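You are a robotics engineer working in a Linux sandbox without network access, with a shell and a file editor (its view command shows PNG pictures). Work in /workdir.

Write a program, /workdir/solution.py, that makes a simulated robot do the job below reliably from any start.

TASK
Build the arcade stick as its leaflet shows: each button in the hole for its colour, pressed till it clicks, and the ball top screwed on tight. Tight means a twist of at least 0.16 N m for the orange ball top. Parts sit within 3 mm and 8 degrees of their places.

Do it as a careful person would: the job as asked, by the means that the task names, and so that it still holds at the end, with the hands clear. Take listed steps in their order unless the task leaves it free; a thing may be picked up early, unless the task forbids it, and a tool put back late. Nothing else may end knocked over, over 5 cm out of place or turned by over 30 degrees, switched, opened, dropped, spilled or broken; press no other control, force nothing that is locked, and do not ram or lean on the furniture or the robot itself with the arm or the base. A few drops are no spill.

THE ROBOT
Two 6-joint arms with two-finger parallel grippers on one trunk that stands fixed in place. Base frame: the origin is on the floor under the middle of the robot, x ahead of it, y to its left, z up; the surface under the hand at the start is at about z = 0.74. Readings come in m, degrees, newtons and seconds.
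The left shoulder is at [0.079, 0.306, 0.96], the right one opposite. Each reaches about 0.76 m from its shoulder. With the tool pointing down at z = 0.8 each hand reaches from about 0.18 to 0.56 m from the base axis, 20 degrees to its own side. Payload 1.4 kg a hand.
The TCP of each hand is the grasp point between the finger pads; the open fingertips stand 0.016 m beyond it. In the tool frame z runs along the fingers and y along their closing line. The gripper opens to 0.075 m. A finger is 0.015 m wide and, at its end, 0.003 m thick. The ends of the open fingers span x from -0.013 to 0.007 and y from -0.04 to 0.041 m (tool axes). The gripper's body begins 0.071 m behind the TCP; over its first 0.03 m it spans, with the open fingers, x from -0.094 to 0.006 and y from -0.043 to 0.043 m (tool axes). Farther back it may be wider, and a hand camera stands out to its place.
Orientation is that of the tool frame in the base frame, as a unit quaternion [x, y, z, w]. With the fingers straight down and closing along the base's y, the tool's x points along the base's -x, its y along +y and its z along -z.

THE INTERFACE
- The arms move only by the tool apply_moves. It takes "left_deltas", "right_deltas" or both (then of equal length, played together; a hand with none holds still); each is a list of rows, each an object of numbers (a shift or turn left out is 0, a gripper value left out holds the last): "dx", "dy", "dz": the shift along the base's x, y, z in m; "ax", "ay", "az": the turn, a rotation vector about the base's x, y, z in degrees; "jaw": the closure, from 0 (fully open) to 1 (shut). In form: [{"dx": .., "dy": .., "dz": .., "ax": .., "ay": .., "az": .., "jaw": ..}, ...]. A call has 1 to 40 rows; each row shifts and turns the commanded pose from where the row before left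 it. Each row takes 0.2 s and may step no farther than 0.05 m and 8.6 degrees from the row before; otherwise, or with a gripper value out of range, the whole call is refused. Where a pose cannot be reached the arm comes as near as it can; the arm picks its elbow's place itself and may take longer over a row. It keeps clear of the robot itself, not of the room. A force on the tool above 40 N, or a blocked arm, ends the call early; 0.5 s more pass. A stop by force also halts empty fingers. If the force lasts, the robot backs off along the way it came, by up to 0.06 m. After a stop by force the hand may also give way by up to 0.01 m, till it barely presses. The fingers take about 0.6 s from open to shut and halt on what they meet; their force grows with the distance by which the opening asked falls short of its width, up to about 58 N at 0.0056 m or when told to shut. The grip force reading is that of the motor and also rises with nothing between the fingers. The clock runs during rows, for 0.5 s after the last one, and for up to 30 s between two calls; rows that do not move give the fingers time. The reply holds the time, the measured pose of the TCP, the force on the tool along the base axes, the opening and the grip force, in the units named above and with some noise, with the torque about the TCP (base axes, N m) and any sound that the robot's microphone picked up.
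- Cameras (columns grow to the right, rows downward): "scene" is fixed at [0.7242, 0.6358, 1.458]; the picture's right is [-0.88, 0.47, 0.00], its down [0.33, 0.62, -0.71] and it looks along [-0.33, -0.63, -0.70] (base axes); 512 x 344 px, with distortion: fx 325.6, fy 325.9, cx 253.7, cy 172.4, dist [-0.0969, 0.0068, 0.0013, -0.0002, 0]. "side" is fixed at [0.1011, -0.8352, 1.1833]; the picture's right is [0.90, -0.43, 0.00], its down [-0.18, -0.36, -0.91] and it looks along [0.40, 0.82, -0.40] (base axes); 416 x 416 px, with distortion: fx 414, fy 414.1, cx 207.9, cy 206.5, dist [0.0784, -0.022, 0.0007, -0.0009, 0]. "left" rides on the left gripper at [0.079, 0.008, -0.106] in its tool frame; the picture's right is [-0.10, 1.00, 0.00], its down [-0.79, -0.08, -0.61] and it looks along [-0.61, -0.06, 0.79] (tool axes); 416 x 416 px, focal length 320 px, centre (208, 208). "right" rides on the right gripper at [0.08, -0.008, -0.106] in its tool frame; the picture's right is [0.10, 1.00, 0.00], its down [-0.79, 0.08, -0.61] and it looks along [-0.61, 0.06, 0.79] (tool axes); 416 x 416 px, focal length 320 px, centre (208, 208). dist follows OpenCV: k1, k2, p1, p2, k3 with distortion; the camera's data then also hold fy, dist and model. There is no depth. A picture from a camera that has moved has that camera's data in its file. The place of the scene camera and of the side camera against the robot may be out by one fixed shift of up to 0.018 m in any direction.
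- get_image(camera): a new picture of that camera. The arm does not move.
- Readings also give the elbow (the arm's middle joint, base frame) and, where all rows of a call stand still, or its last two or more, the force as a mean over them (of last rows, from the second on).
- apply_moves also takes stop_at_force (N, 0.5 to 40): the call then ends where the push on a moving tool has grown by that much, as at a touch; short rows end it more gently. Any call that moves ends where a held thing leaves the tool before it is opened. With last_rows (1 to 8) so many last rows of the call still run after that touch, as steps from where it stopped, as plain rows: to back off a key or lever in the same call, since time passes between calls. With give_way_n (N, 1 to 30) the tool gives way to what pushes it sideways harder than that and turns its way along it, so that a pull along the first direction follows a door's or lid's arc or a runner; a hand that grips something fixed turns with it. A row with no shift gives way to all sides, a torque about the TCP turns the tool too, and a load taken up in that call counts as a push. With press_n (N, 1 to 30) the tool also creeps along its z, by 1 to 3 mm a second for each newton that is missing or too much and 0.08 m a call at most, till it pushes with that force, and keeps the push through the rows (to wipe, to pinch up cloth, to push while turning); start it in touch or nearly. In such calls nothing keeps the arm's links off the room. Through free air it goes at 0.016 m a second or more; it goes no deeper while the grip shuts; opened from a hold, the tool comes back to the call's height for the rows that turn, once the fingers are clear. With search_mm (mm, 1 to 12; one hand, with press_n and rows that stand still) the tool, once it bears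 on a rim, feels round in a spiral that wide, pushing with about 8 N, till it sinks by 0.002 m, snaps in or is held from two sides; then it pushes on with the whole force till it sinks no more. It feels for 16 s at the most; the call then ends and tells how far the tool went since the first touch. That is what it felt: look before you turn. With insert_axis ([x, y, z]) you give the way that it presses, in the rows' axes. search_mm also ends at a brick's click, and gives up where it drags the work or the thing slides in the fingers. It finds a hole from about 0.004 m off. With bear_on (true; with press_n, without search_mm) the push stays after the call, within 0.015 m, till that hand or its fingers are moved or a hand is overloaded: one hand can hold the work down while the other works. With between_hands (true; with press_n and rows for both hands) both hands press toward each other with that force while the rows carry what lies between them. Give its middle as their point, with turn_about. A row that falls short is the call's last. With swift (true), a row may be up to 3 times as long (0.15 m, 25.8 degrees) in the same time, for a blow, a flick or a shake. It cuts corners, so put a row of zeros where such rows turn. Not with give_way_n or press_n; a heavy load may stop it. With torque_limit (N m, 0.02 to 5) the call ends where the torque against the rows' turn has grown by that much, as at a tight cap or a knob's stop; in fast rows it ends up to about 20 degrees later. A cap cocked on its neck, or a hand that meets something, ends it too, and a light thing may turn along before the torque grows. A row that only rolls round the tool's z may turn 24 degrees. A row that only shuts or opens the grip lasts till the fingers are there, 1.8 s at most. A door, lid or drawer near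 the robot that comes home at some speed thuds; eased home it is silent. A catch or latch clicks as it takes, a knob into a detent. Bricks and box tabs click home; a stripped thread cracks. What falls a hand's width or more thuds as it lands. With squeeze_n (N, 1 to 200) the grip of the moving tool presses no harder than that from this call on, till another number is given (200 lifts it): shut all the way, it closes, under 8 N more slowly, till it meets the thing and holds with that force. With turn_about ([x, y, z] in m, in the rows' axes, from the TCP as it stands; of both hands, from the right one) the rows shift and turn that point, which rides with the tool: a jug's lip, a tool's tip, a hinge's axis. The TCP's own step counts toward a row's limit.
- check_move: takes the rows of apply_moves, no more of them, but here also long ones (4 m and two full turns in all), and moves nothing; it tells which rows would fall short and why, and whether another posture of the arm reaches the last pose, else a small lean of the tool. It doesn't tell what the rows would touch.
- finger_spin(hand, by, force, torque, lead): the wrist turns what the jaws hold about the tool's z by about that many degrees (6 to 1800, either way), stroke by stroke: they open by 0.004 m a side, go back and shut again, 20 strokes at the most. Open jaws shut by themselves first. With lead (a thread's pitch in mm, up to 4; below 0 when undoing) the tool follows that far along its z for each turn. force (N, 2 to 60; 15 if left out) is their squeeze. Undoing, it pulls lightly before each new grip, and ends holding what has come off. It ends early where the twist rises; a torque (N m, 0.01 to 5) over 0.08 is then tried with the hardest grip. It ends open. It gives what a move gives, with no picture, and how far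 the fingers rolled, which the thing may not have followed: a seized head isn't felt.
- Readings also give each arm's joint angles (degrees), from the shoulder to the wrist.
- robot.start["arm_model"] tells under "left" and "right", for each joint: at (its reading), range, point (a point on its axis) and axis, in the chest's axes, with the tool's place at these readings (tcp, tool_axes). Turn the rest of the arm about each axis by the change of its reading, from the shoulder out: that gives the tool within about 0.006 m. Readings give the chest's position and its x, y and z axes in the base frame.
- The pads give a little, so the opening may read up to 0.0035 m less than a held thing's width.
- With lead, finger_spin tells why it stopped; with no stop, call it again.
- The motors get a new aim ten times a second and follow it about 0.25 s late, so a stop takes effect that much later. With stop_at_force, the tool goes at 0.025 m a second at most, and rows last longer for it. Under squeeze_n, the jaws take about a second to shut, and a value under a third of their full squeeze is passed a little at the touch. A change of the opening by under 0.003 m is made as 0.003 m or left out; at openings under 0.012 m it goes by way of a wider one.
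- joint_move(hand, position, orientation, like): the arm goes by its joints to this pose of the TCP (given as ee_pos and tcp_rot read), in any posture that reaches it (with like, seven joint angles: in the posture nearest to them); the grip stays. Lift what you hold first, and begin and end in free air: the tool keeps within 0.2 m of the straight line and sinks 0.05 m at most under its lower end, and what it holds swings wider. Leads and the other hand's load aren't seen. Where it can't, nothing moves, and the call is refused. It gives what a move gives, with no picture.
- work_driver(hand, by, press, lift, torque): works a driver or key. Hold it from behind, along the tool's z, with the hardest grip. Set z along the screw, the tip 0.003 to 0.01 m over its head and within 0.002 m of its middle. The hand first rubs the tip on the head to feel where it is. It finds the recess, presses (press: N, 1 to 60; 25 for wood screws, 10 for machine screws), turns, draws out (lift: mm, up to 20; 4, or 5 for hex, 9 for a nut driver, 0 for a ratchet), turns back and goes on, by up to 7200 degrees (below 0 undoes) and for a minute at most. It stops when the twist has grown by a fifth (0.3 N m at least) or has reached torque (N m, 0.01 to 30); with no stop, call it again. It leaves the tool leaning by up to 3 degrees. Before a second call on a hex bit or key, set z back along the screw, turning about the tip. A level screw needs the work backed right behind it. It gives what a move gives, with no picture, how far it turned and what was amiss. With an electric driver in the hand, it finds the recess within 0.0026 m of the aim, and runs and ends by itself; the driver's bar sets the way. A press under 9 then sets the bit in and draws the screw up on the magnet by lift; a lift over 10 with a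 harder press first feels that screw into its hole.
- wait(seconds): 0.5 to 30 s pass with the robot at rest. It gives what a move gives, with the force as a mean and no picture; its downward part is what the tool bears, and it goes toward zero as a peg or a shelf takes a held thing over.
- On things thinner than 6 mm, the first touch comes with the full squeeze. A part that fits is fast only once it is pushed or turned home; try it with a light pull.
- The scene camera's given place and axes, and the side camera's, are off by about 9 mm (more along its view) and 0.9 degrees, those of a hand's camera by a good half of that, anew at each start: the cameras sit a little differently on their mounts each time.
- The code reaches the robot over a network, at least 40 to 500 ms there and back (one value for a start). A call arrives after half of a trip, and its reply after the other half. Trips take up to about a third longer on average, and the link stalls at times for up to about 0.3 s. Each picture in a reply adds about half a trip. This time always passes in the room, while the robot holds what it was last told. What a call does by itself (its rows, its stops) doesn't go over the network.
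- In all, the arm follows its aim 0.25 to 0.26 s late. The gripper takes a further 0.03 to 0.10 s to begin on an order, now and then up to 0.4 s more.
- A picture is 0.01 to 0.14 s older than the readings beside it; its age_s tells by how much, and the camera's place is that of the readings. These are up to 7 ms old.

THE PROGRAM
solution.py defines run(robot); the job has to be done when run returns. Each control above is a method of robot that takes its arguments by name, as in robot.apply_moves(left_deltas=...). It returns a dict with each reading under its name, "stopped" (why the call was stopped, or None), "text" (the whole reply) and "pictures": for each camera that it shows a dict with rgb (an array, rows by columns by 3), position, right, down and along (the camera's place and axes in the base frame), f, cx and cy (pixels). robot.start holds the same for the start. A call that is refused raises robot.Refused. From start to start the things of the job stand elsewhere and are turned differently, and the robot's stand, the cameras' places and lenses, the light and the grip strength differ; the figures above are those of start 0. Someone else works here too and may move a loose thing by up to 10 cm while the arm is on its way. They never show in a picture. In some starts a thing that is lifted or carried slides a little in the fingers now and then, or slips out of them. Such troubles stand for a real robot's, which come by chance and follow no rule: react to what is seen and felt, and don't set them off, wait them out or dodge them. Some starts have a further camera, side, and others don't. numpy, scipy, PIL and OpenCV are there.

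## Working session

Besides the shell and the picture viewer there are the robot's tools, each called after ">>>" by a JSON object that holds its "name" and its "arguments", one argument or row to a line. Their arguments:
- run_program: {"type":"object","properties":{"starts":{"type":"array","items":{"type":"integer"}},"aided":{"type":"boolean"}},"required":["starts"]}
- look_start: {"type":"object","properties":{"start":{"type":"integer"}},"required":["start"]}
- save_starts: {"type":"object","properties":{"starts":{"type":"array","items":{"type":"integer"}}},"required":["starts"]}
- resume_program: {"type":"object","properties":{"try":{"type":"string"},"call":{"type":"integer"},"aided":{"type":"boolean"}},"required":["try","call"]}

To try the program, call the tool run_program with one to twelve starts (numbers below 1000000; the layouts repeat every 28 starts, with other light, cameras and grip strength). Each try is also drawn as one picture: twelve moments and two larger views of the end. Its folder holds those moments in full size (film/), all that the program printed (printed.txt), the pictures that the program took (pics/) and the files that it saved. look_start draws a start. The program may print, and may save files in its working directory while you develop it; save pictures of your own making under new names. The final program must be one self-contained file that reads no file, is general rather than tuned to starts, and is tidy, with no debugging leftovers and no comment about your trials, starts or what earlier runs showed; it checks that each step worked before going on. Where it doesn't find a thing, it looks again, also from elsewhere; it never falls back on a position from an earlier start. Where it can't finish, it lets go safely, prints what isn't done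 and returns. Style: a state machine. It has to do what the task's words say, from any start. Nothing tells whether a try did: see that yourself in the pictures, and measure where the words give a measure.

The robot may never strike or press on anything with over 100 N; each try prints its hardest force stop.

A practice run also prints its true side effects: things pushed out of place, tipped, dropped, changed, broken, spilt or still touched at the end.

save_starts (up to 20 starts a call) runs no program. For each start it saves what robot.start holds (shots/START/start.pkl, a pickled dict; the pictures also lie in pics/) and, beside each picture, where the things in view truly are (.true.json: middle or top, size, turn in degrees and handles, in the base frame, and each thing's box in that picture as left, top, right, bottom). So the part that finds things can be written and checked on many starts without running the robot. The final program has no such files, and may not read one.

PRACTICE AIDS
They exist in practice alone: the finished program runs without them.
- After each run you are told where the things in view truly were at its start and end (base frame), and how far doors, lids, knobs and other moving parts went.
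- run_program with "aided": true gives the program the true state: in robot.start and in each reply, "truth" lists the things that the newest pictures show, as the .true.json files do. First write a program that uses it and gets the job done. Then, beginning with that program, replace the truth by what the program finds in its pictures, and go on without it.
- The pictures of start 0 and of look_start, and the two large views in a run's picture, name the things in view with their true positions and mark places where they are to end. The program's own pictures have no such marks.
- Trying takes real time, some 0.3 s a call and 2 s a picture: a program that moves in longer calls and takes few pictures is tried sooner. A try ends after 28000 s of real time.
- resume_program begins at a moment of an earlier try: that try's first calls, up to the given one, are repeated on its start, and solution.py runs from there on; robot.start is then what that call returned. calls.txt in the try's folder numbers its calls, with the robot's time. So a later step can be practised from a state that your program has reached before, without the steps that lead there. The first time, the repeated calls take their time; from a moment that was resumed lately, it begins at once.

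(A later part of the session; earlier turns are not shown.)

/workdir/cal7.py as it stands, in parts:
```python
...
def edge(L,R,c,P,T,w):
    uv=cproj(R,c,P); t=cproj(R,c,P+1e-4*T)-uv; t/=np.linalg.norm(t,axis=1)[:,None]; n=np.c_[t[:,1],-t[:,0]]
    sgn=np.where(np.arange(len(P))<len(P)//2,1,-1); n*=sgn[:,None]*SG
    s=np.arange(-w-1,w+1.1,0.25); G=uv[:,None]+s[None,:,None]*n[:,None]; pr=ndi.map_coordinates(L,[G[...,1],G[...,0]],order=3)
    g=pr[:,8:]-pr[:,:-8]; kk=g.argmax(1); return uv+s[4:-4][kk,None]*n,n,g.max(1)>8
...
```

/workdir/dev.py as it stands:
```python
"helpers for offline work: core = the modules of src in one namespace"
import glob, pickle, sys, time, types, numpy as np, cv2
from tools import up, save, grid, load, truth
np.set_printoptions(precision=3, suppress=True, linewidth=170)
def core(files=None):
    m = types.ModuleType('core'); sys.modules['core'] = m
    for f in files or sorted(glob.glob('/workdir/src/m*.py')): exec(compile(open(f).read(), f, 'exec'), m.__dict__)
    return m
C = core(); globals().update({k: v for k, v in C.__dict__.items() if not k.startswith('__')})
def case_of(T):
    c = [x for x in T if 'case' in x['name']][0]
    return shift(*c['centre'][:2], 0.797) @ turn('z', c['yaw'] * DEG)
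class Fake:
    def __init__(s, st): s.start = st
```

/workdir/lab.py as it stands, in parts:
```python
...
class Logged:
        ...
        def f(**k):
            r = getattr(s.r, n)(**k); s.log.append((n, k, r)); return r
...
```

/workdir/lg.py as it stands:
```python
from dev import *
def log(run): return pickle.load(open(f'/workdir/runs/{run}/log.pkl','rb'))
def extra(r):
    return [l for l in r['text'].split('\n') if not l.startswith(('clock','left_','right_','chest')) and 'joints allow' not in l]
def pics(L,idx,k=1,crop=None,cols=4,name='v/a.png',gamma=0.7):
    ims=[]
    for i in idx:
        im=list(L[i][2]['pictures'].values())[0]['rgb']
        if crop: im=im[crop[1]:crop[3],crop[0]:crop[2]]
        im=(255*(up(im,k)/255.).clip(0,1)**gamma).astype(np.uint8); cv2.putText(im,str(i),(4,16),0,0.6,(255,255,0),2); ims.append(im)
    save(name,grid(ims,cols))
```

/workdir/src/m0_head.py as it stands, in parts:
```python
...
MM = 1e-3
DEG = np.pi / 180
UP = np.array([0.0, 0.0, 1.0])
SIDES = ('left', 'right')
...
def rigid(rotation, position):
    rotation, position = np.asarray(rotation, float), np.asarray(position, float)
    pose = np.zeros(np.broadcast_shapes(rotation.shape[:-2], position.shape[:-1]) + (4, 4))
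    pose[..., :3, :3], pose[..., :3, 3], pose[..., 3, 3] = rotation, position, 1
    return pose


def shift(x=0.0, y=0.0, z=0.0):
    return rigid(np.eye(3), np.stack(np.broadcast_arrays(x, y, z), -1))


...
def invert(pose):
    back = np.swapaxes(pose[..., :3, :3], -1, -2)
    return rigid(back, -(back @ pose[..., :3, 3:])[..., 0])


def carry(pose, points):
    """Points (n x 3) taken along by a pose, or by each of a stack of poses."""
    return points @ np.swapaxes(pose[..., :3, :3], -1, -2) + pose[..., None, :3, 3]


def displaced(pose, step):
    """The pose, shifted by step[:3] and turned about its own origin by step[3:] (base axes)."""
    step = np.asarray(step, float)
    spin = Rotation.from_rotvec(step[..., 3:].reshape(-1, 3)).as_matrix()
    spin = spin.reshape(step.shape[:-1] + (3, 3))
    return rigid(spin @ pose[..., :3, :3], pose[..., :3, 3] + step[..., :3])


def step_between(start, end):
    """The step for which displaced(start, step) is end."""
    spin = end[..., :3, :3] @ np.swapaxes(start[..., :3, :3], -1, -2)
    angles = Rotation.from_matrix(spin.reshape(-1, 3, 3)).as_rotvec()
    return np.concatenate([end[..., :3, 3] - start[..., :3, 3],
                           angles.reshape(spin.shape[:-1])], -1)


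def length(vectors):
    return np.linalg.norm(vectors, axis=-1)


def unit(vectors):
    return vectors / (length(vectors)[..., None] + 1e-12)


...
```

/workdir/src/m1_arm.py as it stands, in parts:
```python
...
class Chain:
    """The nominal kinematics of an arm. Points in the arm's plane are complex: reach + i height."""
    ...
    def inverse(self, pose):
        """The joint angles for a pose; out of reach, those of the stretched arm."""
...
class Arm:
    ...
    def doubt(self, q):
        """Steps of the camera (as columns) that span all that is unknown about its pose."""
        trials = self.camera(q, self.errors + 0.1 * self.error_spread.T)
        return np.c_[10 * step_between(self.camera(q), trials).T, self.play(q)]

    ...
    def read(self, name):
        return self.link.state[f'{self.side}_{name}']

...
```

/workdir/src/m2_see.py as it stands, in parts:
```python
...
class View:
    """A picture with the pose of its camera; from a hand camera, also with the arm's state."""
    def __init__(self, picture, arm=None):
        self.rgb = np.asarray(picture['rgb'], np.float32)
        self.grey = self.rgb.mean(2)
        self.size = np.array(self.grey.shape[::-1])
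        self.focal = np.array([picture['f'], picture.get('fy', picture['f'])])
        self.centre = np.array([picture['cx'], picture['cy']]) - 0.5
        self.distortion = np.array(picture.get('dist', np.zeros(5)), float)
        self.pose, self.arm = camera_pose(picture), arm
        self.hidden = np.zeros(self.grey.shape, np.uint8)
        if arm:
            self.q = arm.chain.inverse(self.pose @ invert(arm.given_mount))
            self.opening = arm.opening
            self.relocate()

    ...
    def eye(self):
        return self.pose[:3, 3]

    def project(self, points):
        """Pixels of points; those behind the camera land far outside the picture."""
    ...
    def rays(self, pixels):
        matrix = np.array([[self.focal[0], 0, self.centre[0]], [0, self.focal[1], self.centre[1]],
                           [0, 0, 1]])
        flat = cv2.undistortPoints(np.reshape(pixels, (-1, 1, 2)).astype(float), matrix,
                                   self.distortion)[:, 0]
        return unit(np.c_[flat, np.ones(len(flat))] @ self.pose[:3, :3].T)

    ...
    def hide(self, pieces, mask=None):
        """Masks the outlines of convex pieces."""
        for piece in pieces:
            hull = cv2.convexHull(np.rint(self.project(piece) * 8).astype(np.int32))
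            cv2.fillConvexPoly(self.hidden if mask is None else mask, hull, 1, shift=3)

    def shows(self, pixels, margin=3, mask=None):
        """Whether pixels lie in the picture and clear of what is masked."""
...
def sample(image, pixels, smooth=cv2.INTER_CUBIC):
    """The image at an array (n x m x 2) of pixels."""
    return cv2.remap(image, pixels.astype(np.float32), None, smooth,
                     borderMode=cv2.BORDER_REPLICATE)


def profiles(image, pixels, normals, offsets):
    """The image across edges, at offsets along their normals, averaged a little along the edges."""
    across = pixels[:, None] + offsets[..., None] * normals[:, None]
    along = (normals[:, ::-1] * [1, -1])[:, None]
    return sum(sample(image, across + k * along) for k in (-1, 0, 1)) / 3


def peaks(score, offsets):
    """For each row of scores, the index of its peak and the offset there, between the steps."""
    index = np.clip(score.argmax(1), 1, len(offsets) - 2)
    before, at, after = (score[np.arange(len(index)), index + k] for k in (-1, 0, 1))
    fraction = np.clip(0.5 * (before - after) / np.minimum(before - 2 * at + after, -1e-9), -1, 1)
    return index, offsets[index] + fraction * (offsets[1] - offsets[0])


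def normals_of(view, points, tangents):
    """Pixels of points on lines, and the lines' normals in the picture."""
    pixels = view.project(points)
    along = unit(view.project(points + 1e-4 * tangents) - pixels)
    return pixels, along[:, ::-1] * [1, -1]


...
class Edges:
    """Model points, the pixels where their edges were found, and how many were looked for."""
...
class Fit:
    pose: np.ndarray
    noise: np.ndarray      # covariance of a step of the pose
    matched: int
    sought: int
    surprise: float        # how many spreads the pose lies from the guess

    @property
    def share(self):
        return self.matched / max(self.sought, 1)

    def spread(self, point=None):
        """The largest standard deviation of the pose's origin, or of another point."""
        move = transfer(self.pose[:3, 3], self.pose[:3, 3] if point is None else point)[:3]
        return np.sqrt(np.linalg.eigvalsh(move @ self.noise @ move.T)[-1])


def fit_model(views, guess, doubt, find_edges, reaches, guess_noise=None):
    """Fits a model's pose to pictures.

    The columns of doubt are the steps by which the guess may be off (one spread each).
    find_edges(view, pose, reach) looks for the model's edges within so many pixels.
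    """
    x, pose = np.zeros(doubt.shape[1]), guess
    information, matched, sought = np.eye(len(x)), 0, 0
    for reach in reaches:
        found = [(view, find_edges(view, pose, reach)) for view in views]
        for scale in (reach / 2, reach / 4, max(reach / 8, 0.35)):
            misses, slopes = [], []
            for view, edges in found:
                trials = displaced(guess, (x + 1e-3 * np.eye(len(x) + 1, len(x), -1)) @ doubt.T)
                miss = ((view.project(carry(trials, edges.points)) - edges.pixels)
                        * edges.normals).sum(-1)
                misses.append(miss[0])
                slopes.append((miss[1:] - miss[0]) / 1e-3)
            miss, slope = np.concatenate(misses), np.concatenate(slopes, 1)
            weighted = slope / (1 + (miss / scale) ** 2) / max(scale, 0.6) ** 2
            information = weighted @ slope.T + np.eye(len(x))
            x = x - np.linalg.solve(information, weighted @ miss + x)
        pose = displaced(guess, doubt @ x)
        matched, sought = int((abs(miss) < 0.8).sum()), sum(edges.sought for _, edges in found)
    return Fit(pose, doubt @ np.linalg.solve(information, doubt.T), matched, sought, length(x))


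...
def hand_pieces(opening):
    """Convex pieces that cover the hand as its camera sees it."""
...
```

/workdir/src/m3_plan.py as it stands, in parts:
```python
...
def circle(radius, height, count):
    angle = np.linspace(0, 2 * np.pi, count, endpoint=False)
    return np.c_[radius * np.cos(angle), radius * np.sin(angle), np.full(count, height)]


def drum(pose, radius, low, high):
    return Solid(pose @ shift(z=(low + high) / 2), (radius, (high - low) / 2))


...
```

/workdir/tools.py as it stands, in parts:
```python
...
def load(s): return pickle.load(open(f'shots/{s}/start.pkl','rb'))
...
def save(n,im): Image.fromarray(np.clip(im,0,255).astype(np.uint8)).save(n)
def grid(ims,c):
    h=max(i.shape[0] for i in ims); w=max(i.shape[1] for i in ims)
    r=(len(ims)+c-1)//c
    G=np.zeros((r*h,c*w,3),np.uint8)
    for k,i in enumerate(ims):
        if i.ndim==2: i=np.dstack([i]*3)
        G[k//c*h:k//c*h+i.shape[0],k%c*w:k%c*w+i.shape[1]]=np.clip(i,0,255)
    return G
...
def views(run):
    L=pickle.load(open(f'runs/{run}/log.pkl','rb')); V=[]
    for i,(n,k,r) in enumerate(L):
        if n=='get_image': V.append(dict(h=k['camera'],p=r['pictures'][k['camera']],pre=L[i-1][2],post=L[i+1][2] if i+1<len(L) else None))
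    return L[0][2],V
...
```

View /workdir/v/a.png

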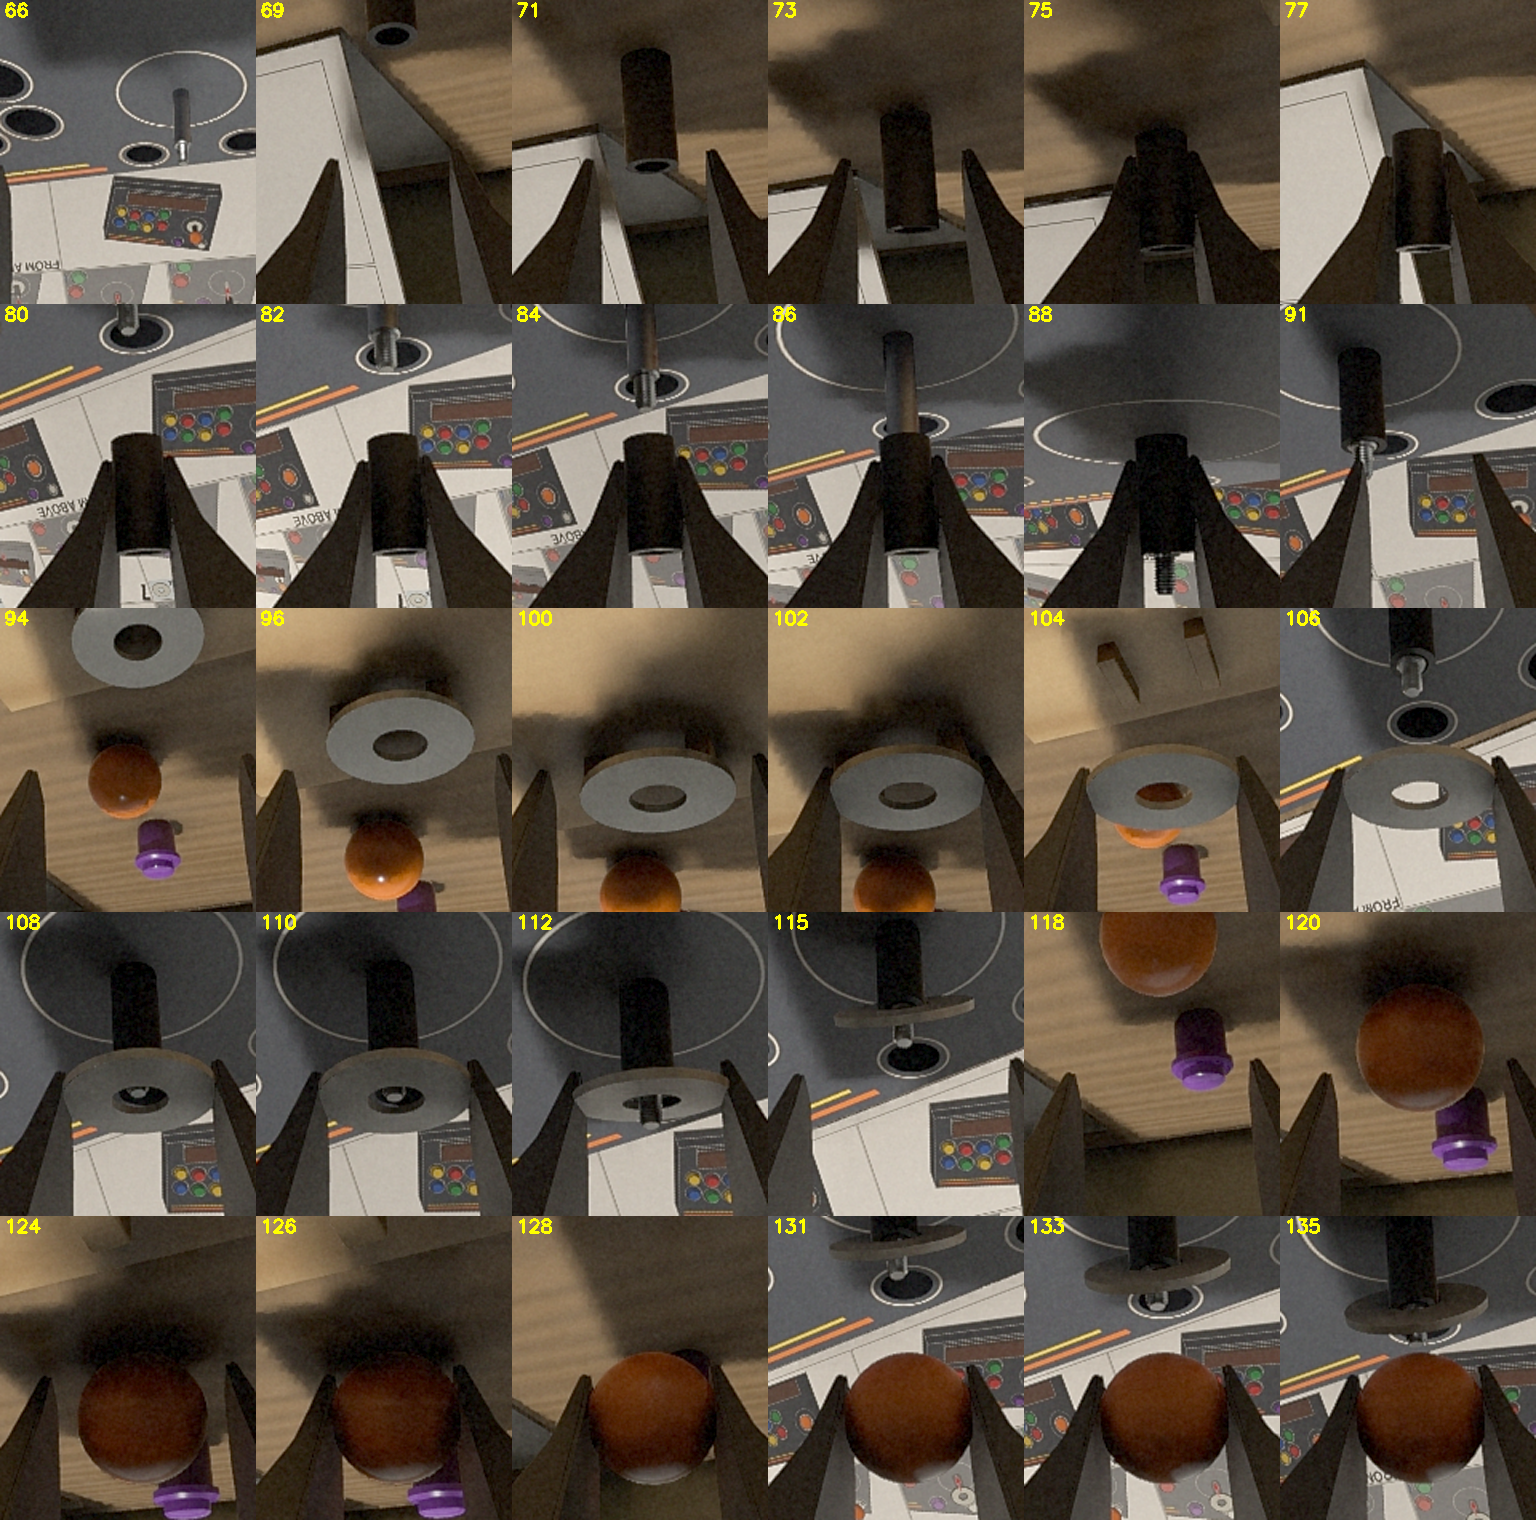

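```bash
cd /workdir
cat > t2.py <<'EOF'
from lg import *
def track(L,h):
    ch=Chain(L[0][2],h); rd=lambda r:rigid(Rotation.from_quat(r[h+'_tcp_rot']).as_matrix(),r[h+'_ee_pos'])
    cmd=rd(L[0][2]); out=[]; ok=True
    for i,(n,k,r) in enumerate(L):
        if n=='apply_moves' and h+'_deltas' in k:
            qs=[ch.inverse(cmd)]
            for x in k[h+'_deltas']:
                cmd=displaced(cmd,np.array([x.get(a,0) for a in('dx','dy','dz','ax','ay','az')])*[1,1,1,DEG,DEG,DEG]); qs.append(ch.inverse(cmd))
            if r['stopped'] or 'press_n' in k: ok=False
            if ok: out.append((i,np.array(qs),ch.inverse(rd(r)),step_between(cmd,rd(r)),k))
    return out
if __name__=='__main__':
  for run,h in [('010_start0','left'),('009_start0','right')]:
    for i,qs,q,e,k in track(log(run),h)[-22:]:
        print(i,len(qs)-1,'dq',((qs[-1]-qs[0])/DEG).round(1),'err',((q-qs[-1])/DEG).round(2),(e[:3]*1e3).round(1))
  for run in ['005_start2','005_start12','005_start18','005_start35']:
    for h in SIDES:
        T=track(log(run),h); T=[t for t in T if abs(t[3][:3]).max()<0.01]
        dq=np.array([t[1][-1]-t[1][max(len(t[1])-4,0)] for t in T])/DEG; e=np.array([t[2]-t[1][-1] for t in T])/DEG
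        m=abs(dq)>0.5
        print(run,h,len(T),'lag',np.array([(e[m[:,j],j]*np.sign(dq[m[:,j],j])).mean() for j in range(6)]).round(2),'mean',e.mean(0).round(2),'sd',e.std(0).round(2))
EOF
python3 t2.py
```

```text
1 11 dq [-31.    1.3  -7.    6.1   0.   18.9] err [ 0.01 -0.03 -0.02 -0.09 -0.03 -0.09] [0.3 0.3 0.1]
51 38 dq [ 92.7  35.6 -30.6 -31.2  -4.8  -1.7] err [ 0.04 -0.15 -0.08  0.19  0.05  0.14] [-0.5 -0.   1.5]
53 19 dq [-26.1  10.6 -15.1  17.5 -30.9 -83. ] err [ 0.1  -0.65  0.84 -0.82  0.3   0.51] [ 0.3 -0.2  1.7]
55 25 dq [ 10.1 -32.5  48.  -31.6  21.8  49.7] err [-0.1   0.56 -0.33  0.26 -0.21 -0.34] [ 0.5  0.2 -2.6]
57 33 dq [ 24.7  35.8 -54.6  27.4  39.1 101.2] err [-0.21 -0.1  -0.03 -0.05 -0.19 -0.05] [1.4 0.7 1.1]
59 13 dq [  4.4 -22.8  33.   -7.6  -3.2  -6.3] err [-0.16  0.7  -0.49  0.4   0.3   0.27] [ 1.8  1.  -3.2]
61 21 dq [-28.6  17.  -21.8  20.5 -43.2 -12.8] err [ 0.12 -0.38  0.43 -0.5   0.26  0.47] [ 0.4 -0.8  0.7]
63 32 dq [  18.1    7.2   -8.3   -9.6   25.3 -118.7] err [-0.12  0.51 -0.68  0.19 -0.11  0.18] [ 1.1 -0.1 -1.4]
65 25 dq [ -4.7 -32.3  48.  -32.8   6.5 100.7] err [ 0.09  0.61 -0.44  0.5  -0.2  -0.18] [-1.1 -0.7 -3. ]
68 24 dq [-20.6  39.9 -44.6  -7.4 -11.1 -25.2] err [ 0.05 -0.08 -0.19  0.27  0.04  0.16] [-0.2 -0.5  1.5]
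70 3 dq [ 0.1  3.4  2.  -4.7  0.1 -0.4] err [ 0.05 -0.12 -0.47  0.48  0.02  0.07] [ 0.6 -0.8  3.3]
72 3 dq [ 0.   1.4  1.  -2.3  0.   0.1] err [ 0.06 -0.09 -0.54  0.51 -0.02 -0.  ] [ 0.8 -1.   3.4]
74 1 dq [0. 0. 0. 0. 0. 0.] err [ 0.1   0.27 -0.19 -0.04  0.09  0.01] [-0.1 -0.8 -1.6]
76 3 dq [-0.1 -4.2 -4.2  8.3 -0.1  0. ] err [ 0.1   0.6  -0.17  0.14  0.18 -0.08] [-1.4 -0.  -5.6]
78 3 dq [ -0.1 -16.6  13.4   2.7  -0.2   0. ] err [ 0.03  0.69 -0.65  0.33  0.   -0.18] [ 0.6 -0.4 -3.4]
79 10 dq [ 12.9 -11.5  19.8  -8.3   0.1   0.3] err [ 0.04  0.69 -0.41  0.27  0.07 -0.1 ] [ 0.1 -0.2 -4.4]
81 3 dq [ 0.   1.4  3.2 -4.7 -0.1 -0.1] err [-0.01 -0.15 -0.66  0.6   0.01 -0.12] [ 1.2 -0.5  4.3]
83 1 dq [-0.  -0.8  1.3 -0.5 -0.  -0. ] err [ 0.02  0.54 -0.41  0.69  0.09 -0.03] [-1.   0.8 -4. ]
6 26 dq [  6.8 -33.9  66.7 -37.7   8.8  20.6] err [-0.18  0.22  0.03 -0.06 -0.3  -0.29] [-0.5  0.4 -1.8]
8 40 dq [ -44.4   28.3  -49.6   34.7  -59.6 -164.2] err [ 0.06 -0.64  0.71 -0.39  0.17  0.07] [-0.6 -0.5  1.7]
9 3 dq [ -3.3   2.2  -3.9   2.7  -4.4 -12.3] err [ 0.09 -1.19  1.6  -1.11  0.18  0.44] [-0.5 -0.9  2.2]
11 40 dq [ 15.2 -45.5  81.  -69.8  29.4  90.9] err [-0.09  0.34 -0.27  0.38  0.04 -0.29] [-0.7  0.6 -1.2]
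13 36 dq [ 34.   38.1 -58.4  61.2  28.4 -36.2] err [-0.1  -0.21  0.19 -0.01 -0.3   0.07] [-0.9 -0.1  0.2]
15 16 dq [-23.7   6.  -29.7   6.4 -13.3 -36.3] err [ 0.15  0.02 -0.3   0.37  0.31  0.2 ] [-0.4 -0.7  1.4]
17 28 dq [-14.2   7.7   3.4  -4.  -22.  123. ] err [-0.05 -0.05  0.22 -0.1   0.1  -0.41] [-0.9  0.4 -0.7]
21 39 dq [ 33.3 -43.3  83.6 -51.4  12.4 -44.4] err [-0.16  0.02  0.19  0.11  0.01  0.13] [-1.8  0.8 -0.8]
22 2 dq [ 0.2 -0.1  0.1 -0.4  0.1 -0.5] err [-0.07  0.05  0.13  0.12  0.11  0.03] [-1.5  0.7 -0.8]
24 4 dq [ -0.1   8.2   3.9 -12.1  -0.1   0.1] err [ 0.05 -0.52  0.34 -0.08  0.1  -0.02] [-0.6  0.   1.5]
25 2 dq [-0.1  0.6 -0.2  0.2  0.   0.1] err [-0.07 -0.62  0.58 -0.22 -0.08 -0.3 ] [-1.5  0.3  1.2]
26 2 dq [ 0.1  0.1 -0.2  0.1  0.2  0.3] err [-0.04 -0.48  0.73 -0.5  -0.08 -0.11] [-1.9  0.1  0.2]
27 2 dq [-0.  -0.1 -0.1  0.3 -0.  -0.2] err [ 0.06 -0.1   0.14  0.09  0.04  0.04] [-1.1 -0.2  0. ]
28 2 dq [-0.1 -0.4  0.6 -0.6 -0.1 -0.1] err [-0.02 -0.03  0.33 -0.17 -0.09  0.14] [-1.7 -0.3 -0.8]
30 1 dq [0. 0. 0. 0. 0. 0.] err [-0.06 -0.08  0.34 -0.12 -0.   -0.03] [-1.8  0.3 -0.6]
32 3 dq [ 0.1 -8.3 -4.  12.3  0.   0.1] err [-0.12 -0.    0.46 -0.11  0.06 -0.16] [-2.8  0.9 -1.7]
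34 33 dq [-22.9  44.6 -85.   39.8   0.1   0.3] err [-0.06 -0.85  1.21 -0.58 -0.13 -0.22] [-1.1 -0.1  1.8]
36 3 dq [-0.1  0.8  7.2 -7.4  0.2 -0. ] err [ 0.12 -1.13  1.61 -0.9   0.15 -0.12] [-0.9 -0.9  2.5]
37 2 dq [-0.2  0.4 -0.5  0.4 -0.3 -0.1] err [ 0.12 -0.93  1.38 -0.77  0.1  -0.02] [-0.7 -1.1  1.8]
38 2 dq [-0.  -0.2  0.3 -0.1  0.  -0.1] err [ 0.08 -0.73  1.06 -0.55  0.04  0.02] [-0.6 -0.9  1.5]
39 2 dq [ 0.  -0.2  0.3 -0.2  0.1 -0. ] err [ 0.03 -0.49  0.65 -0.29 -0.02  0.05] [-0.5 -0.6  1.2]
40 2 dq [ 0.  -0.2  0.4 -0.3  0.1 -0. ] err [ 0.03 -0.38  0.86 -0.41 -0.06  0.03] [-1.2 -1.  -0.6]
005_start2 left 46 lag [-0.08 -0.21 -0.22 -0.24 -0.23 -0.15] mean [ 0.16  0.14  0.15 -0.22 -0.01  0.02] sd [0.19 0.47 0.7  0.43 0.25 0.29]
005_start2 right 46 lag [-0.12 -0.4  -0.44 -0.43 -0.07 -0.15] mean [ 0.22  0.05  0.26 -0.47  0.2   0.34] sd [0.18 0.72 1.03 0.62 0.21 0.25]
005_start12 left 46 lag [-0.08 -0.31 -0.35 -0.32 -0.21 -0.12] mean [-0.2   0.01  0.18 -0.1  -0.06 -0.16] sd [0.23 0.45 0.66 0.42 0.26 0.25]
005_start12 right 46 lag [-0.09 -0.3  -0.27 -0.28 -0.03 -0.04] mean [ 0.23 -0.15  0.42 -0.41  0.06  0.27] sd [0.21 0.38 0.44 0.39 0.16 0.25]
005_start18 left 46 lag [-0.09 -0.35 -0.45 -0.3  -0.12 -0.09] mean [-0.01 -0.41  1.05 -0.82 -0.16 -0.04] sd [0.24 0.49 0.64 0.42 0.22 0.28]
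005_start18 right 46 lag [-0.07 -0.3  -0.2  -0.22 -0.09 -0.12] mean [ 0.35  0.1   0.33 -0.47  0.09  0.22] sd [0.2  0.56 0.76 0.48 0.19 0.25]
005_start35 left 46 lag [-0.13 -0.18  0.03 -0.08 -0.23 -0.18] mean [-0.    0.38 -0.44  0.17 -0.01 -0.06] sd [0.21 0.47 0.82 0.49 0.25 0.28]
005_start35 right 46 lag [-0.13 -0.27 -0.11 -0.07 -0.2  -0.12] mean [ 0.2   0.16  0.12 -0.22 -0.06  0.28] sd [0.2  0.42 0.51 0.42 0.21 0.35]
```

```bash
cd /workdir && python3 - <<'EOF'
from lg import *
L=log('009_start0'); L2=log('010_start0')
def c(L,i,x,y,s=60,k=6):
    im=list(L[i][2]['pictures'].values())[0]['rgb'][y-s:y+s,x-s:x+s]; im=up(im,k//2*1.0+1).astype(np.float32); m=np.percentile(im,97)
    return (255*(im/m).clip(0,1)**0.6).astype(np.uint8)
ims=[c(L,72,222,195),c(L,76,222,195),c(L,112,222,195),c(L,116,222,195),c(L2,128,282,175,35,12)[:480,:480],c(L2,104,215,190),c(L2,82,215,110),c(L2,106,215,110),c(L2,104,215,90,80,4)]
save('v/a.png',grid(ims,3))
EOF
```

```text
(no output)
```

View /workdir/v/a.png

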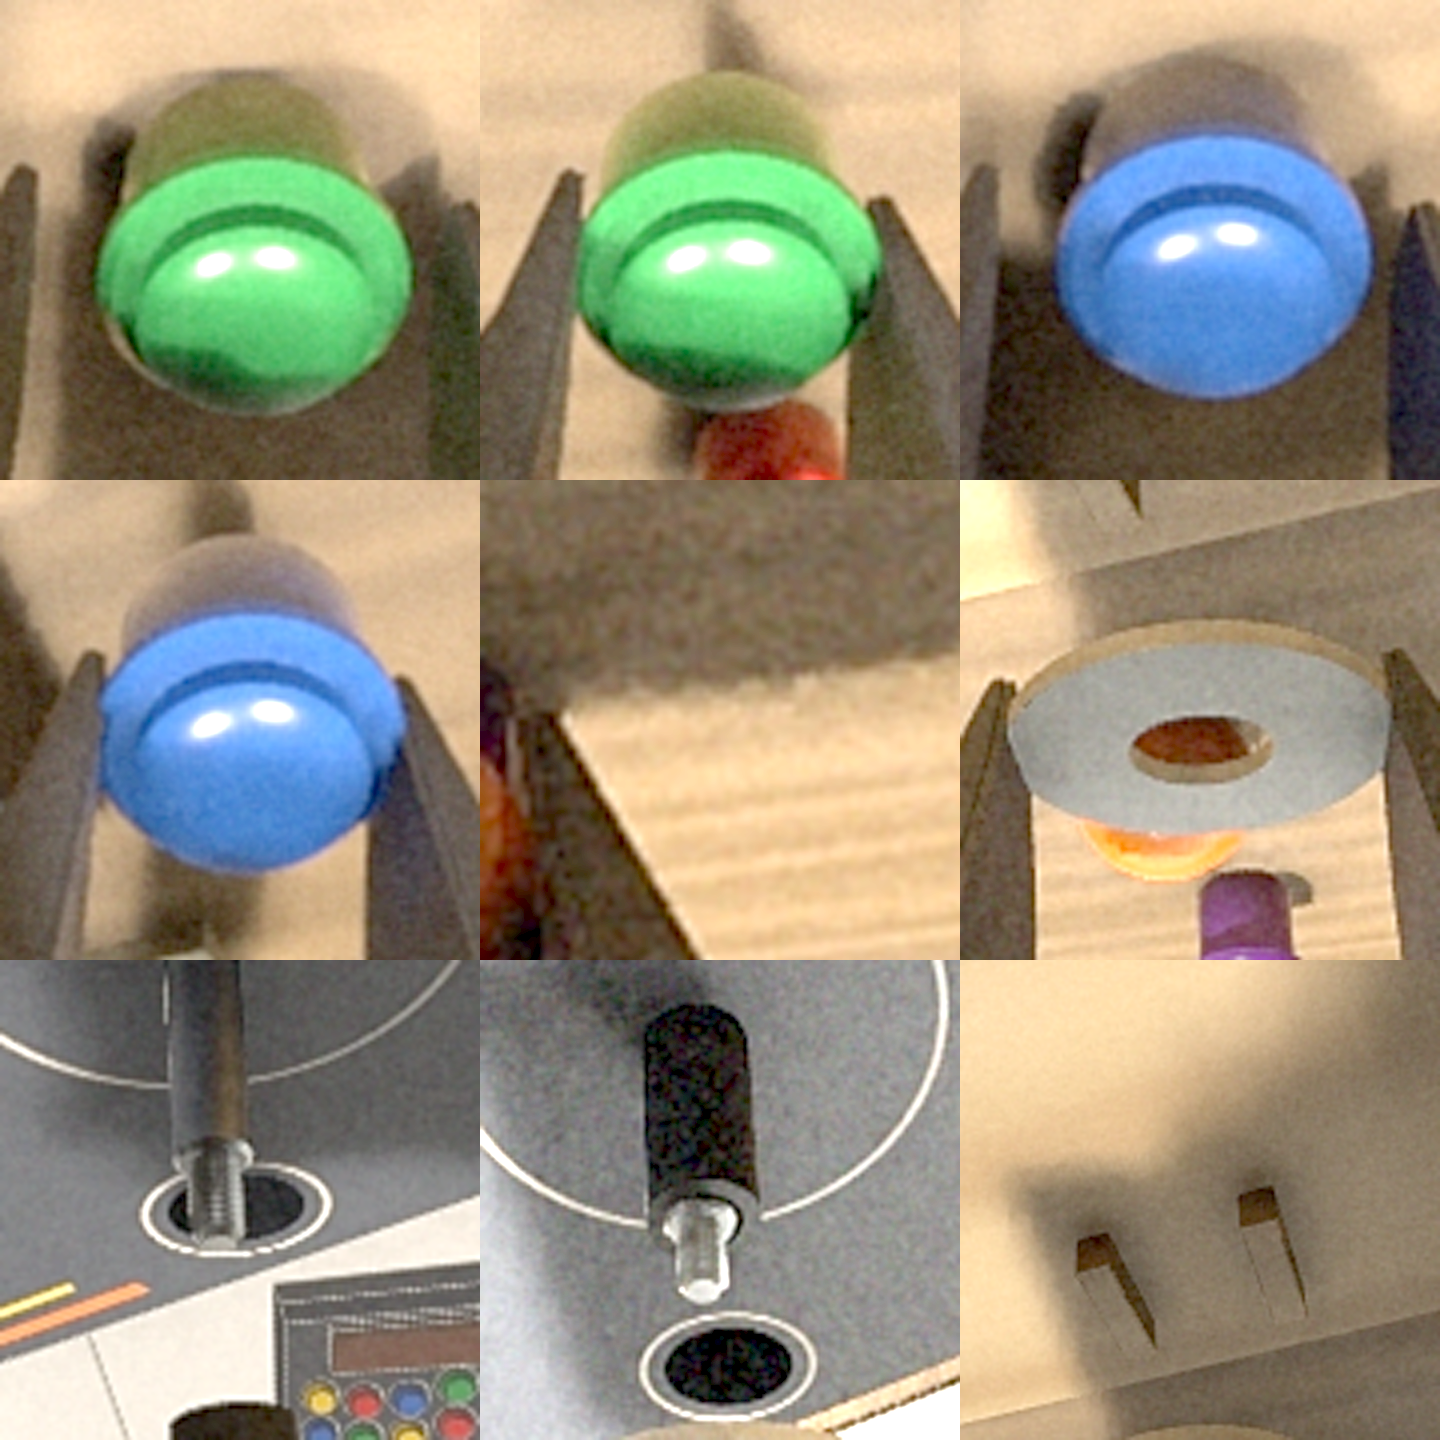

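```bash
cd /workdir && cat > src/m2b_parts.py <<'EOF'
# -- the parts; each has its origin in the middle of its foot, and z up

class Turned:
    """A part that is round about its z, given by its outline (radius, height; mm) from the foot up."""

    def __init__(self, outline, rims, grip, bore=0.0):
        self.outline = np.array(outline, float) * MM
        self.rims = self.outline[list(rims)]
        self.bore, self.grip_height = bore * MM, grip * MM
        self.radius, self.height = self.outline.max(0)
        self.width = 2 * self.radius
        if bore:
            self.rims = np.vstack([self.rims, [(self.bore, 0), (self.bore, self.height)]])

    def solids(self, pose):
        return [drum(pose, max(r0, r1), z0, z1)
                for (r0, z0), (r1, z1) in zip(self.outline, self.outline[1:]) if z1 - z0 > MM / 2]

    def hull(self):
        return np.vstack([circle(r, z, 16) for r, z in self.outline])

    def edges(self, eye):
        """Points and tangents of the edges that are seen from a place in the part's frame."""
        points = [circle(r, z, max(int(r * 2.4 / MM), 24)) for r, z in self.rims]
        tangents = [unit(np.cross(UP, rim)) for rim in points]
        for (r0, z0), (r1, z1) in zip(self.outline, self.outline[1:]):
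            if r0 == r1 and z1 - z0 > 3 * MM and length(eye[:2]) > 1.5 * r0:
                heights = np.linspace(z0 + MM, z1 - MM, int((z1 - z0) / (2 * MM)))
                for sign in (-1, 1):
                    angle = np.arctan2(eye[1], eye[0]) + sign * np.arccos(r0 / length(eye[:2]))
                    points.append([r0 * np.cos(angle), r0 * np.sin(angle), 0] + heights[:, None] * UP)
                    tangents.append(np.tile(UP, (len(heights), 1)))
        points, tangents = np.vstack(points), np.vstack(tangents)
        sight = points[:, None] + unit(eye - points)[:, None] * np.geomspace(0.7, 45, 40)[:, None] * MM
        radius, height = length(sight[..., :2]), sight[..., 2]
        outer = np.interp(height, self.outline[:, 1] + 1e-9 * np.arange(len(self.outline)),
                          self.outline[:, 0], left=0, right=0)
        seen = ~((radius < outer - 0.05 * MM) & (radius > self.bore + 0.05 * MM)).any(1)
        return points[seen], tangents[seen]


class Ball(Turned):
    """A ball with a flat round its threaded hole."""

    def __init__(self, radius, middle):
        heights = np.linspace(0, middle + radius, 9)
        radii = np.sqrt(np.maximum(radius ** 2 - (heights - middle) ** 2, 0))
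        super().__init__(np.c_[radii, heights], (), middle)
        self.radius, self.width = radius * MM, 2 * radius * MM

    def edges(self, eye):
        toward = eye - self.grip_height * UP
        sine = self.radius / length(toward)
        frame = Rotation.align_vectors([toward], [UP])[0].as_matrix()
        limb = circle(self.radius * np.sqrt(1 - sine ** 2), self.radius * sine, 60)
        return limb @ frame.T + self.grip_height * UP, unit(np.cross(UP, limb)) @ frame.T


def button_shape(body, flange, cap):
    return Turned([(body, 0), (body, 22), (flange, 22), (flange, 24.5), (cap + 1, 26.5), (cap, 26.5),
                   (cap, 30.5), (cap / 2, 32.4), (0, 33)], rims=(0, 3, 5, 6), grip=23.3)


BIG_BUTTON = button_shape(14.15, 17, 11.85)
SMALL_BUTTON = button_shape(11.15, 13.8, 9)
COVER = Turned([(7, 0), (7, 31)], rims=(0, 1), grip=20, bore=4.8)
WASHER = Turned([(21, 0), (21, 2)], rims=(0, 1), grip=1, bore=7.8)
BALL = Ball(17, 16)


def edge_field(view):
    """For each pixel, the direction (as a doubled angle) and the clearness of its colour edge."""
    if view.field is None:
        smooth = cv2.GaussianBlur(view.rgb, (0, 0), 0.8)
        across, down = (cv2.Sobel(smooth, cv2.CV_32F, *order) / 8 for order in ((1, 0), (0, 1)))
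        power = (across ** 2 + down ** 2).sum(2)
        floor = 4 * np.median(power) + (0.025 * smooth.mean(2)) ** 2
        field = np.dstack([(across ** 2 - down ** 2).sum(2), 2 * (across * down).sum(2)])
        view.field = field / (power + floor)[..., None]
    return view.field


def seen_edges(view, shape, pose, margin=2):
    """The part's edges that the view shows: points on the part, pixels and normals."""
    points, tangents = shape.edges(carry(invert(pose), view.eye[None])[0])
    pixels, normals = normals_of(view, carry(pose, points), tangents @ pose[:3, :3].T)
    seen = view.shows(pixels, margin)
    return points[seen], pixels[seen], normals[seen]


def doubled(normals):
    return np.c_[normals[:, 0] ** 2 - normals[:, 1] ** 2, 2 * normals[:, 0] * normals[:, 1]]


def edge_score(view, shape, pose):
    """How well (up to 1) the picture bears out the part's edges, and how many points tell so."""
    _, pixels, normals = seen_edges(view, shape, pose)
    if len(pixels) < 8:
        return 0.0, 0
    field = sample(edge_field(view), pixels[None], cv2.INTER_LINEAR)[0]
    return float((field * doubled(normals)).sum(1).mean()), len(pixels)


def lock_on_part(view, shape, guess, doubt, draws=30, keep=3):
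    """Tries poses of a part within the doubt; returns those whose edges best meet the picture's."""
    origin, along = guess[:3, 3], unit(guess[:3, 3] - view.eye)
    across = doubt[:3] - np.outer(along, along @ doubt[:3])
    spread = np.linalg.norm(across, 2) * view.focal[0] / length(origin - view.eye)
    slide = int(np.clip(3 * spread, 2, 45))
    field = np.pad(edge_field(view) * (view.hidden == 0)[..., None], [(slide, slide)] * 2 + [(0, 0)])
    windows = np.lib.stride_tricks.sliding_window_view(field, (2 * slide + 1,) * 2, (0, 1))
    offsets = np.arange(-slide, slide + 1)
    far = 0.008 * (offsets[:, None] ** 2 + offsets ** 2) / max(spread, 1) ** 2
    steps = np.random.default_rng(0).normal(size=(draws, doubt.shape[1])) * 1.2
    steps[0] = 0
    results = []
    for step, pose in zip(steps, displaced(guess, steps @ doubt.T)):
        pose[:3, 3] = origin + along * ((pose[:3, 3] - origin) @ along)
        points, tangents = shape.edges(carry(invert(pose), view.eye[None])[0])
        pixels, normals = normals_of(view, carry(pose, points), tangents @ pose[:3, :3].T)
        inside = ((pixels >= 0) & (pixels <= view.size - 1)).all(1)
        if inside.sum() < 8:
            continue
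        u, v = np.rint(pixels[inside]).astype(int).T
        score = np.einsum('nkij,nk->ij', windows[v, u], doubled(normals[inside]).astype(np.float32))
        score = score / inside.sum() - far - 0.002 * (step ** 2).sum()
        row, column = np.unravel_index(score.argmax(), score.shape)
        middle = pixels[inside].mean(0)
        old, new = view.rays([middle, middle + [column - slide, row - slide]])
        reach = length(carry(pose, points[inside]) - view.eye).mean()
        results.append((score.max(), shift(*(new - old) * reach) @ pose))
    return [pose for _, pose in sorted(results, key=lambda result: -result[0])[:keep]]


def edge_finder(shape):
    def find_edges(view, pose, reach):
        points, pixels, normals = seen_edges(view, shape, pose)
        if not len(points):
            return Edges(points, pixels, normals, 0)
        offsets = np.arange(-reach - 1.5, reach + 1.51, 0.5)
        values = profiles(view.rgb, pixels, normals, offsets)
        steps = length(values[:, 4:] - values[:, :-4])
        offsets = offsets[2:-2]
        summit = (steps >= np.roll(steps, 1, 1)) & (steps >= np.roll(steps, -1, 1))
        summit[:, [0, -1]] = False
        best = (steps * summit * np.exp(-0.7 * (offsets / reach) ** 2)).argmax(1)
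        _, offset = peaks(steps * (abs(offsets - offsets[best, None]) < 0.6), offsets)
        found = pixels + offset[:, None] * normals
        field = sample(edge_field(view), found[None], cv2.INTER_LINEAR)[0]
        good = summit.any(1) & ((field * doubled(normals)).sum(1) > 0.25)
        return Edges(points[good], found[good], normals[good], len(good))
    return find_edges


def fit_part(view, shape, guess, doubt, draws=30):
    """The pose of a part that is expected within the doubt, with its edge score; or None."""
    fits = [fit_model([view], guess, doubt, edge_finder(shape), (2.5, 2, 1.5, 1.5), start)
            for start in lock_on_part(view, shape, guess, doubt, draws)]
    for fit in fits:
        fit.score = edge_score(view, shape, fit.pose)[0]
    return max(fits, key=lambda f: f.score - 0.004 * f.surprise ** 2, default=None)


EOF
python3 - <<'EOF'
s=open('/workdir/src/m2_see.py').read()
s=s.replace("        self.hidden = np.zeros(self.grey.shape, np.uint8)\n","        self.hidden, self.field = np.zeros(self.grey.shape, np.uint8), None\n")
s=s.replace("    surprise: float        # how many spreads the pose lies from the guess\n","    surprise: float        # how many spreads the pose lies from the guess\n    score: float = 0.0\n")
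s=s.replace("reaches, guess_noise=None):","reaches, start=None):")
s=s.replace("""    find_edges(view, pose, reach) looks for the model's edges within so many pixels.
""","""    find_edges(view, pose, reach) looks for the model's edges within so many pixels; it begins
    at start, if that is given.
""")
s=s.replace("""    x, pose = np.zeros(doubt.shape[1]), guess
""","""    pose = guess if start is None else start
    scales = np.r_[[1 / MM] * 3, [0.5 / DEG] * 3]
    x = np.linalg.lstsq(np.vstack([doubt * scales[:, None], 0.1 * np.eye(doubt.shape[1])]),
                        np.r_[step_between(guess, pose) * scales, np.zeros(doubt.shape[1])], None)[0]
""")
open('/workdir/src/m2_see.py','w').write(s)
EOF
cat >> lg.py <<'EOF'
def labviews(run):
    L=log(run); V=pickle.load(open(f'/workdir/runs/{run}/views.pkl','rb')); out={}
    for d in V:
        v=View(L[d['i']][2]['pictures'][d['side']]); v.pose=d['pose']; v.opening=d['opening']; v.T=d['tool']; v.case=d['case']; v.truth=L[d['i']][2].get('truth')
        v.hide(carry(v.T,p) for p in hand_pieces(v.opening)); out[d['i']]=v
    return out
def draw(v,shape,pose,size=300,txt='',half=None):
    P=v.project(carry(pose,shape.hull())); c=(P.min(0)+P.max(0))/2; half=half or max((P.max(0)-P.min(0)).max()*0.65,12); k=size/2/half
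    M=np.array([[k,0,size/2-k*c[0]],[0,k,size/2-k*c[1]]]); im=cv2.warpAffine(v.rgb,M,(size,size),flags=cv2.INTER_CUBIC)
    im=(255*(im/max(np.percentile(im,98),1)).clip(0,1)**0.7).astype(np.uint8)
    for u in seen_edges(v,shape,pose)[1]: cv2.circle(im,tuple(np.rint((M@np.r_[u,1])*8).astype(int)),8,(255,0,255),-1,shift=3)
    cv2.putText(im,txt,(3,14),0,0.45,(255,255,0),1); return im
SH=lambda n:(SMALL_BUTTON if 'small' in n else BIG_BUTTON) if 'button' in n else COVER if 'cover' in n else WASHER if 'washer' in n else BALL if 'ball' in n else None
EOF
cat > t3.py <<'EOF'
from lg import *
ims=[]; D=[]
for run in ('009_start0','010_start0'):
    V=labviews(run)
    for i,v in V.items():
        for t in v.truth:
            sh=SH(t['name'])
            if sh is None or t['tilt']>3: continue
            g=shift(*t['centre'])@shift(z=-sh.height/2); d=length(t['centre']-v.eye)
            if d>0.24 or edge_score(v,sh,g)[1]<35: continue
            t0=time.time(); f=fit_part(v,sh,g,np.diag([2*MM,2*MM,1.5*MM,1.5*DEG,1.5*DEG,0])[:,:5])
            e=step_between(g,f.pose); D.append((v,sh,g,f,t['name']))
            ims.append(draw(v,sh,f.pose,200,'%d %.2f %.2f %.1f'%(i,f.score,f.share,(e[:3]@unit(g[:3,3]-v.eye))*1e3)))
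print(len(ims),time.time()-t0)
save('v/a.png',grid(ims[::2][:48],8))
EOF
python3 t3.py
```

```text
140 0.05441880226135254
```

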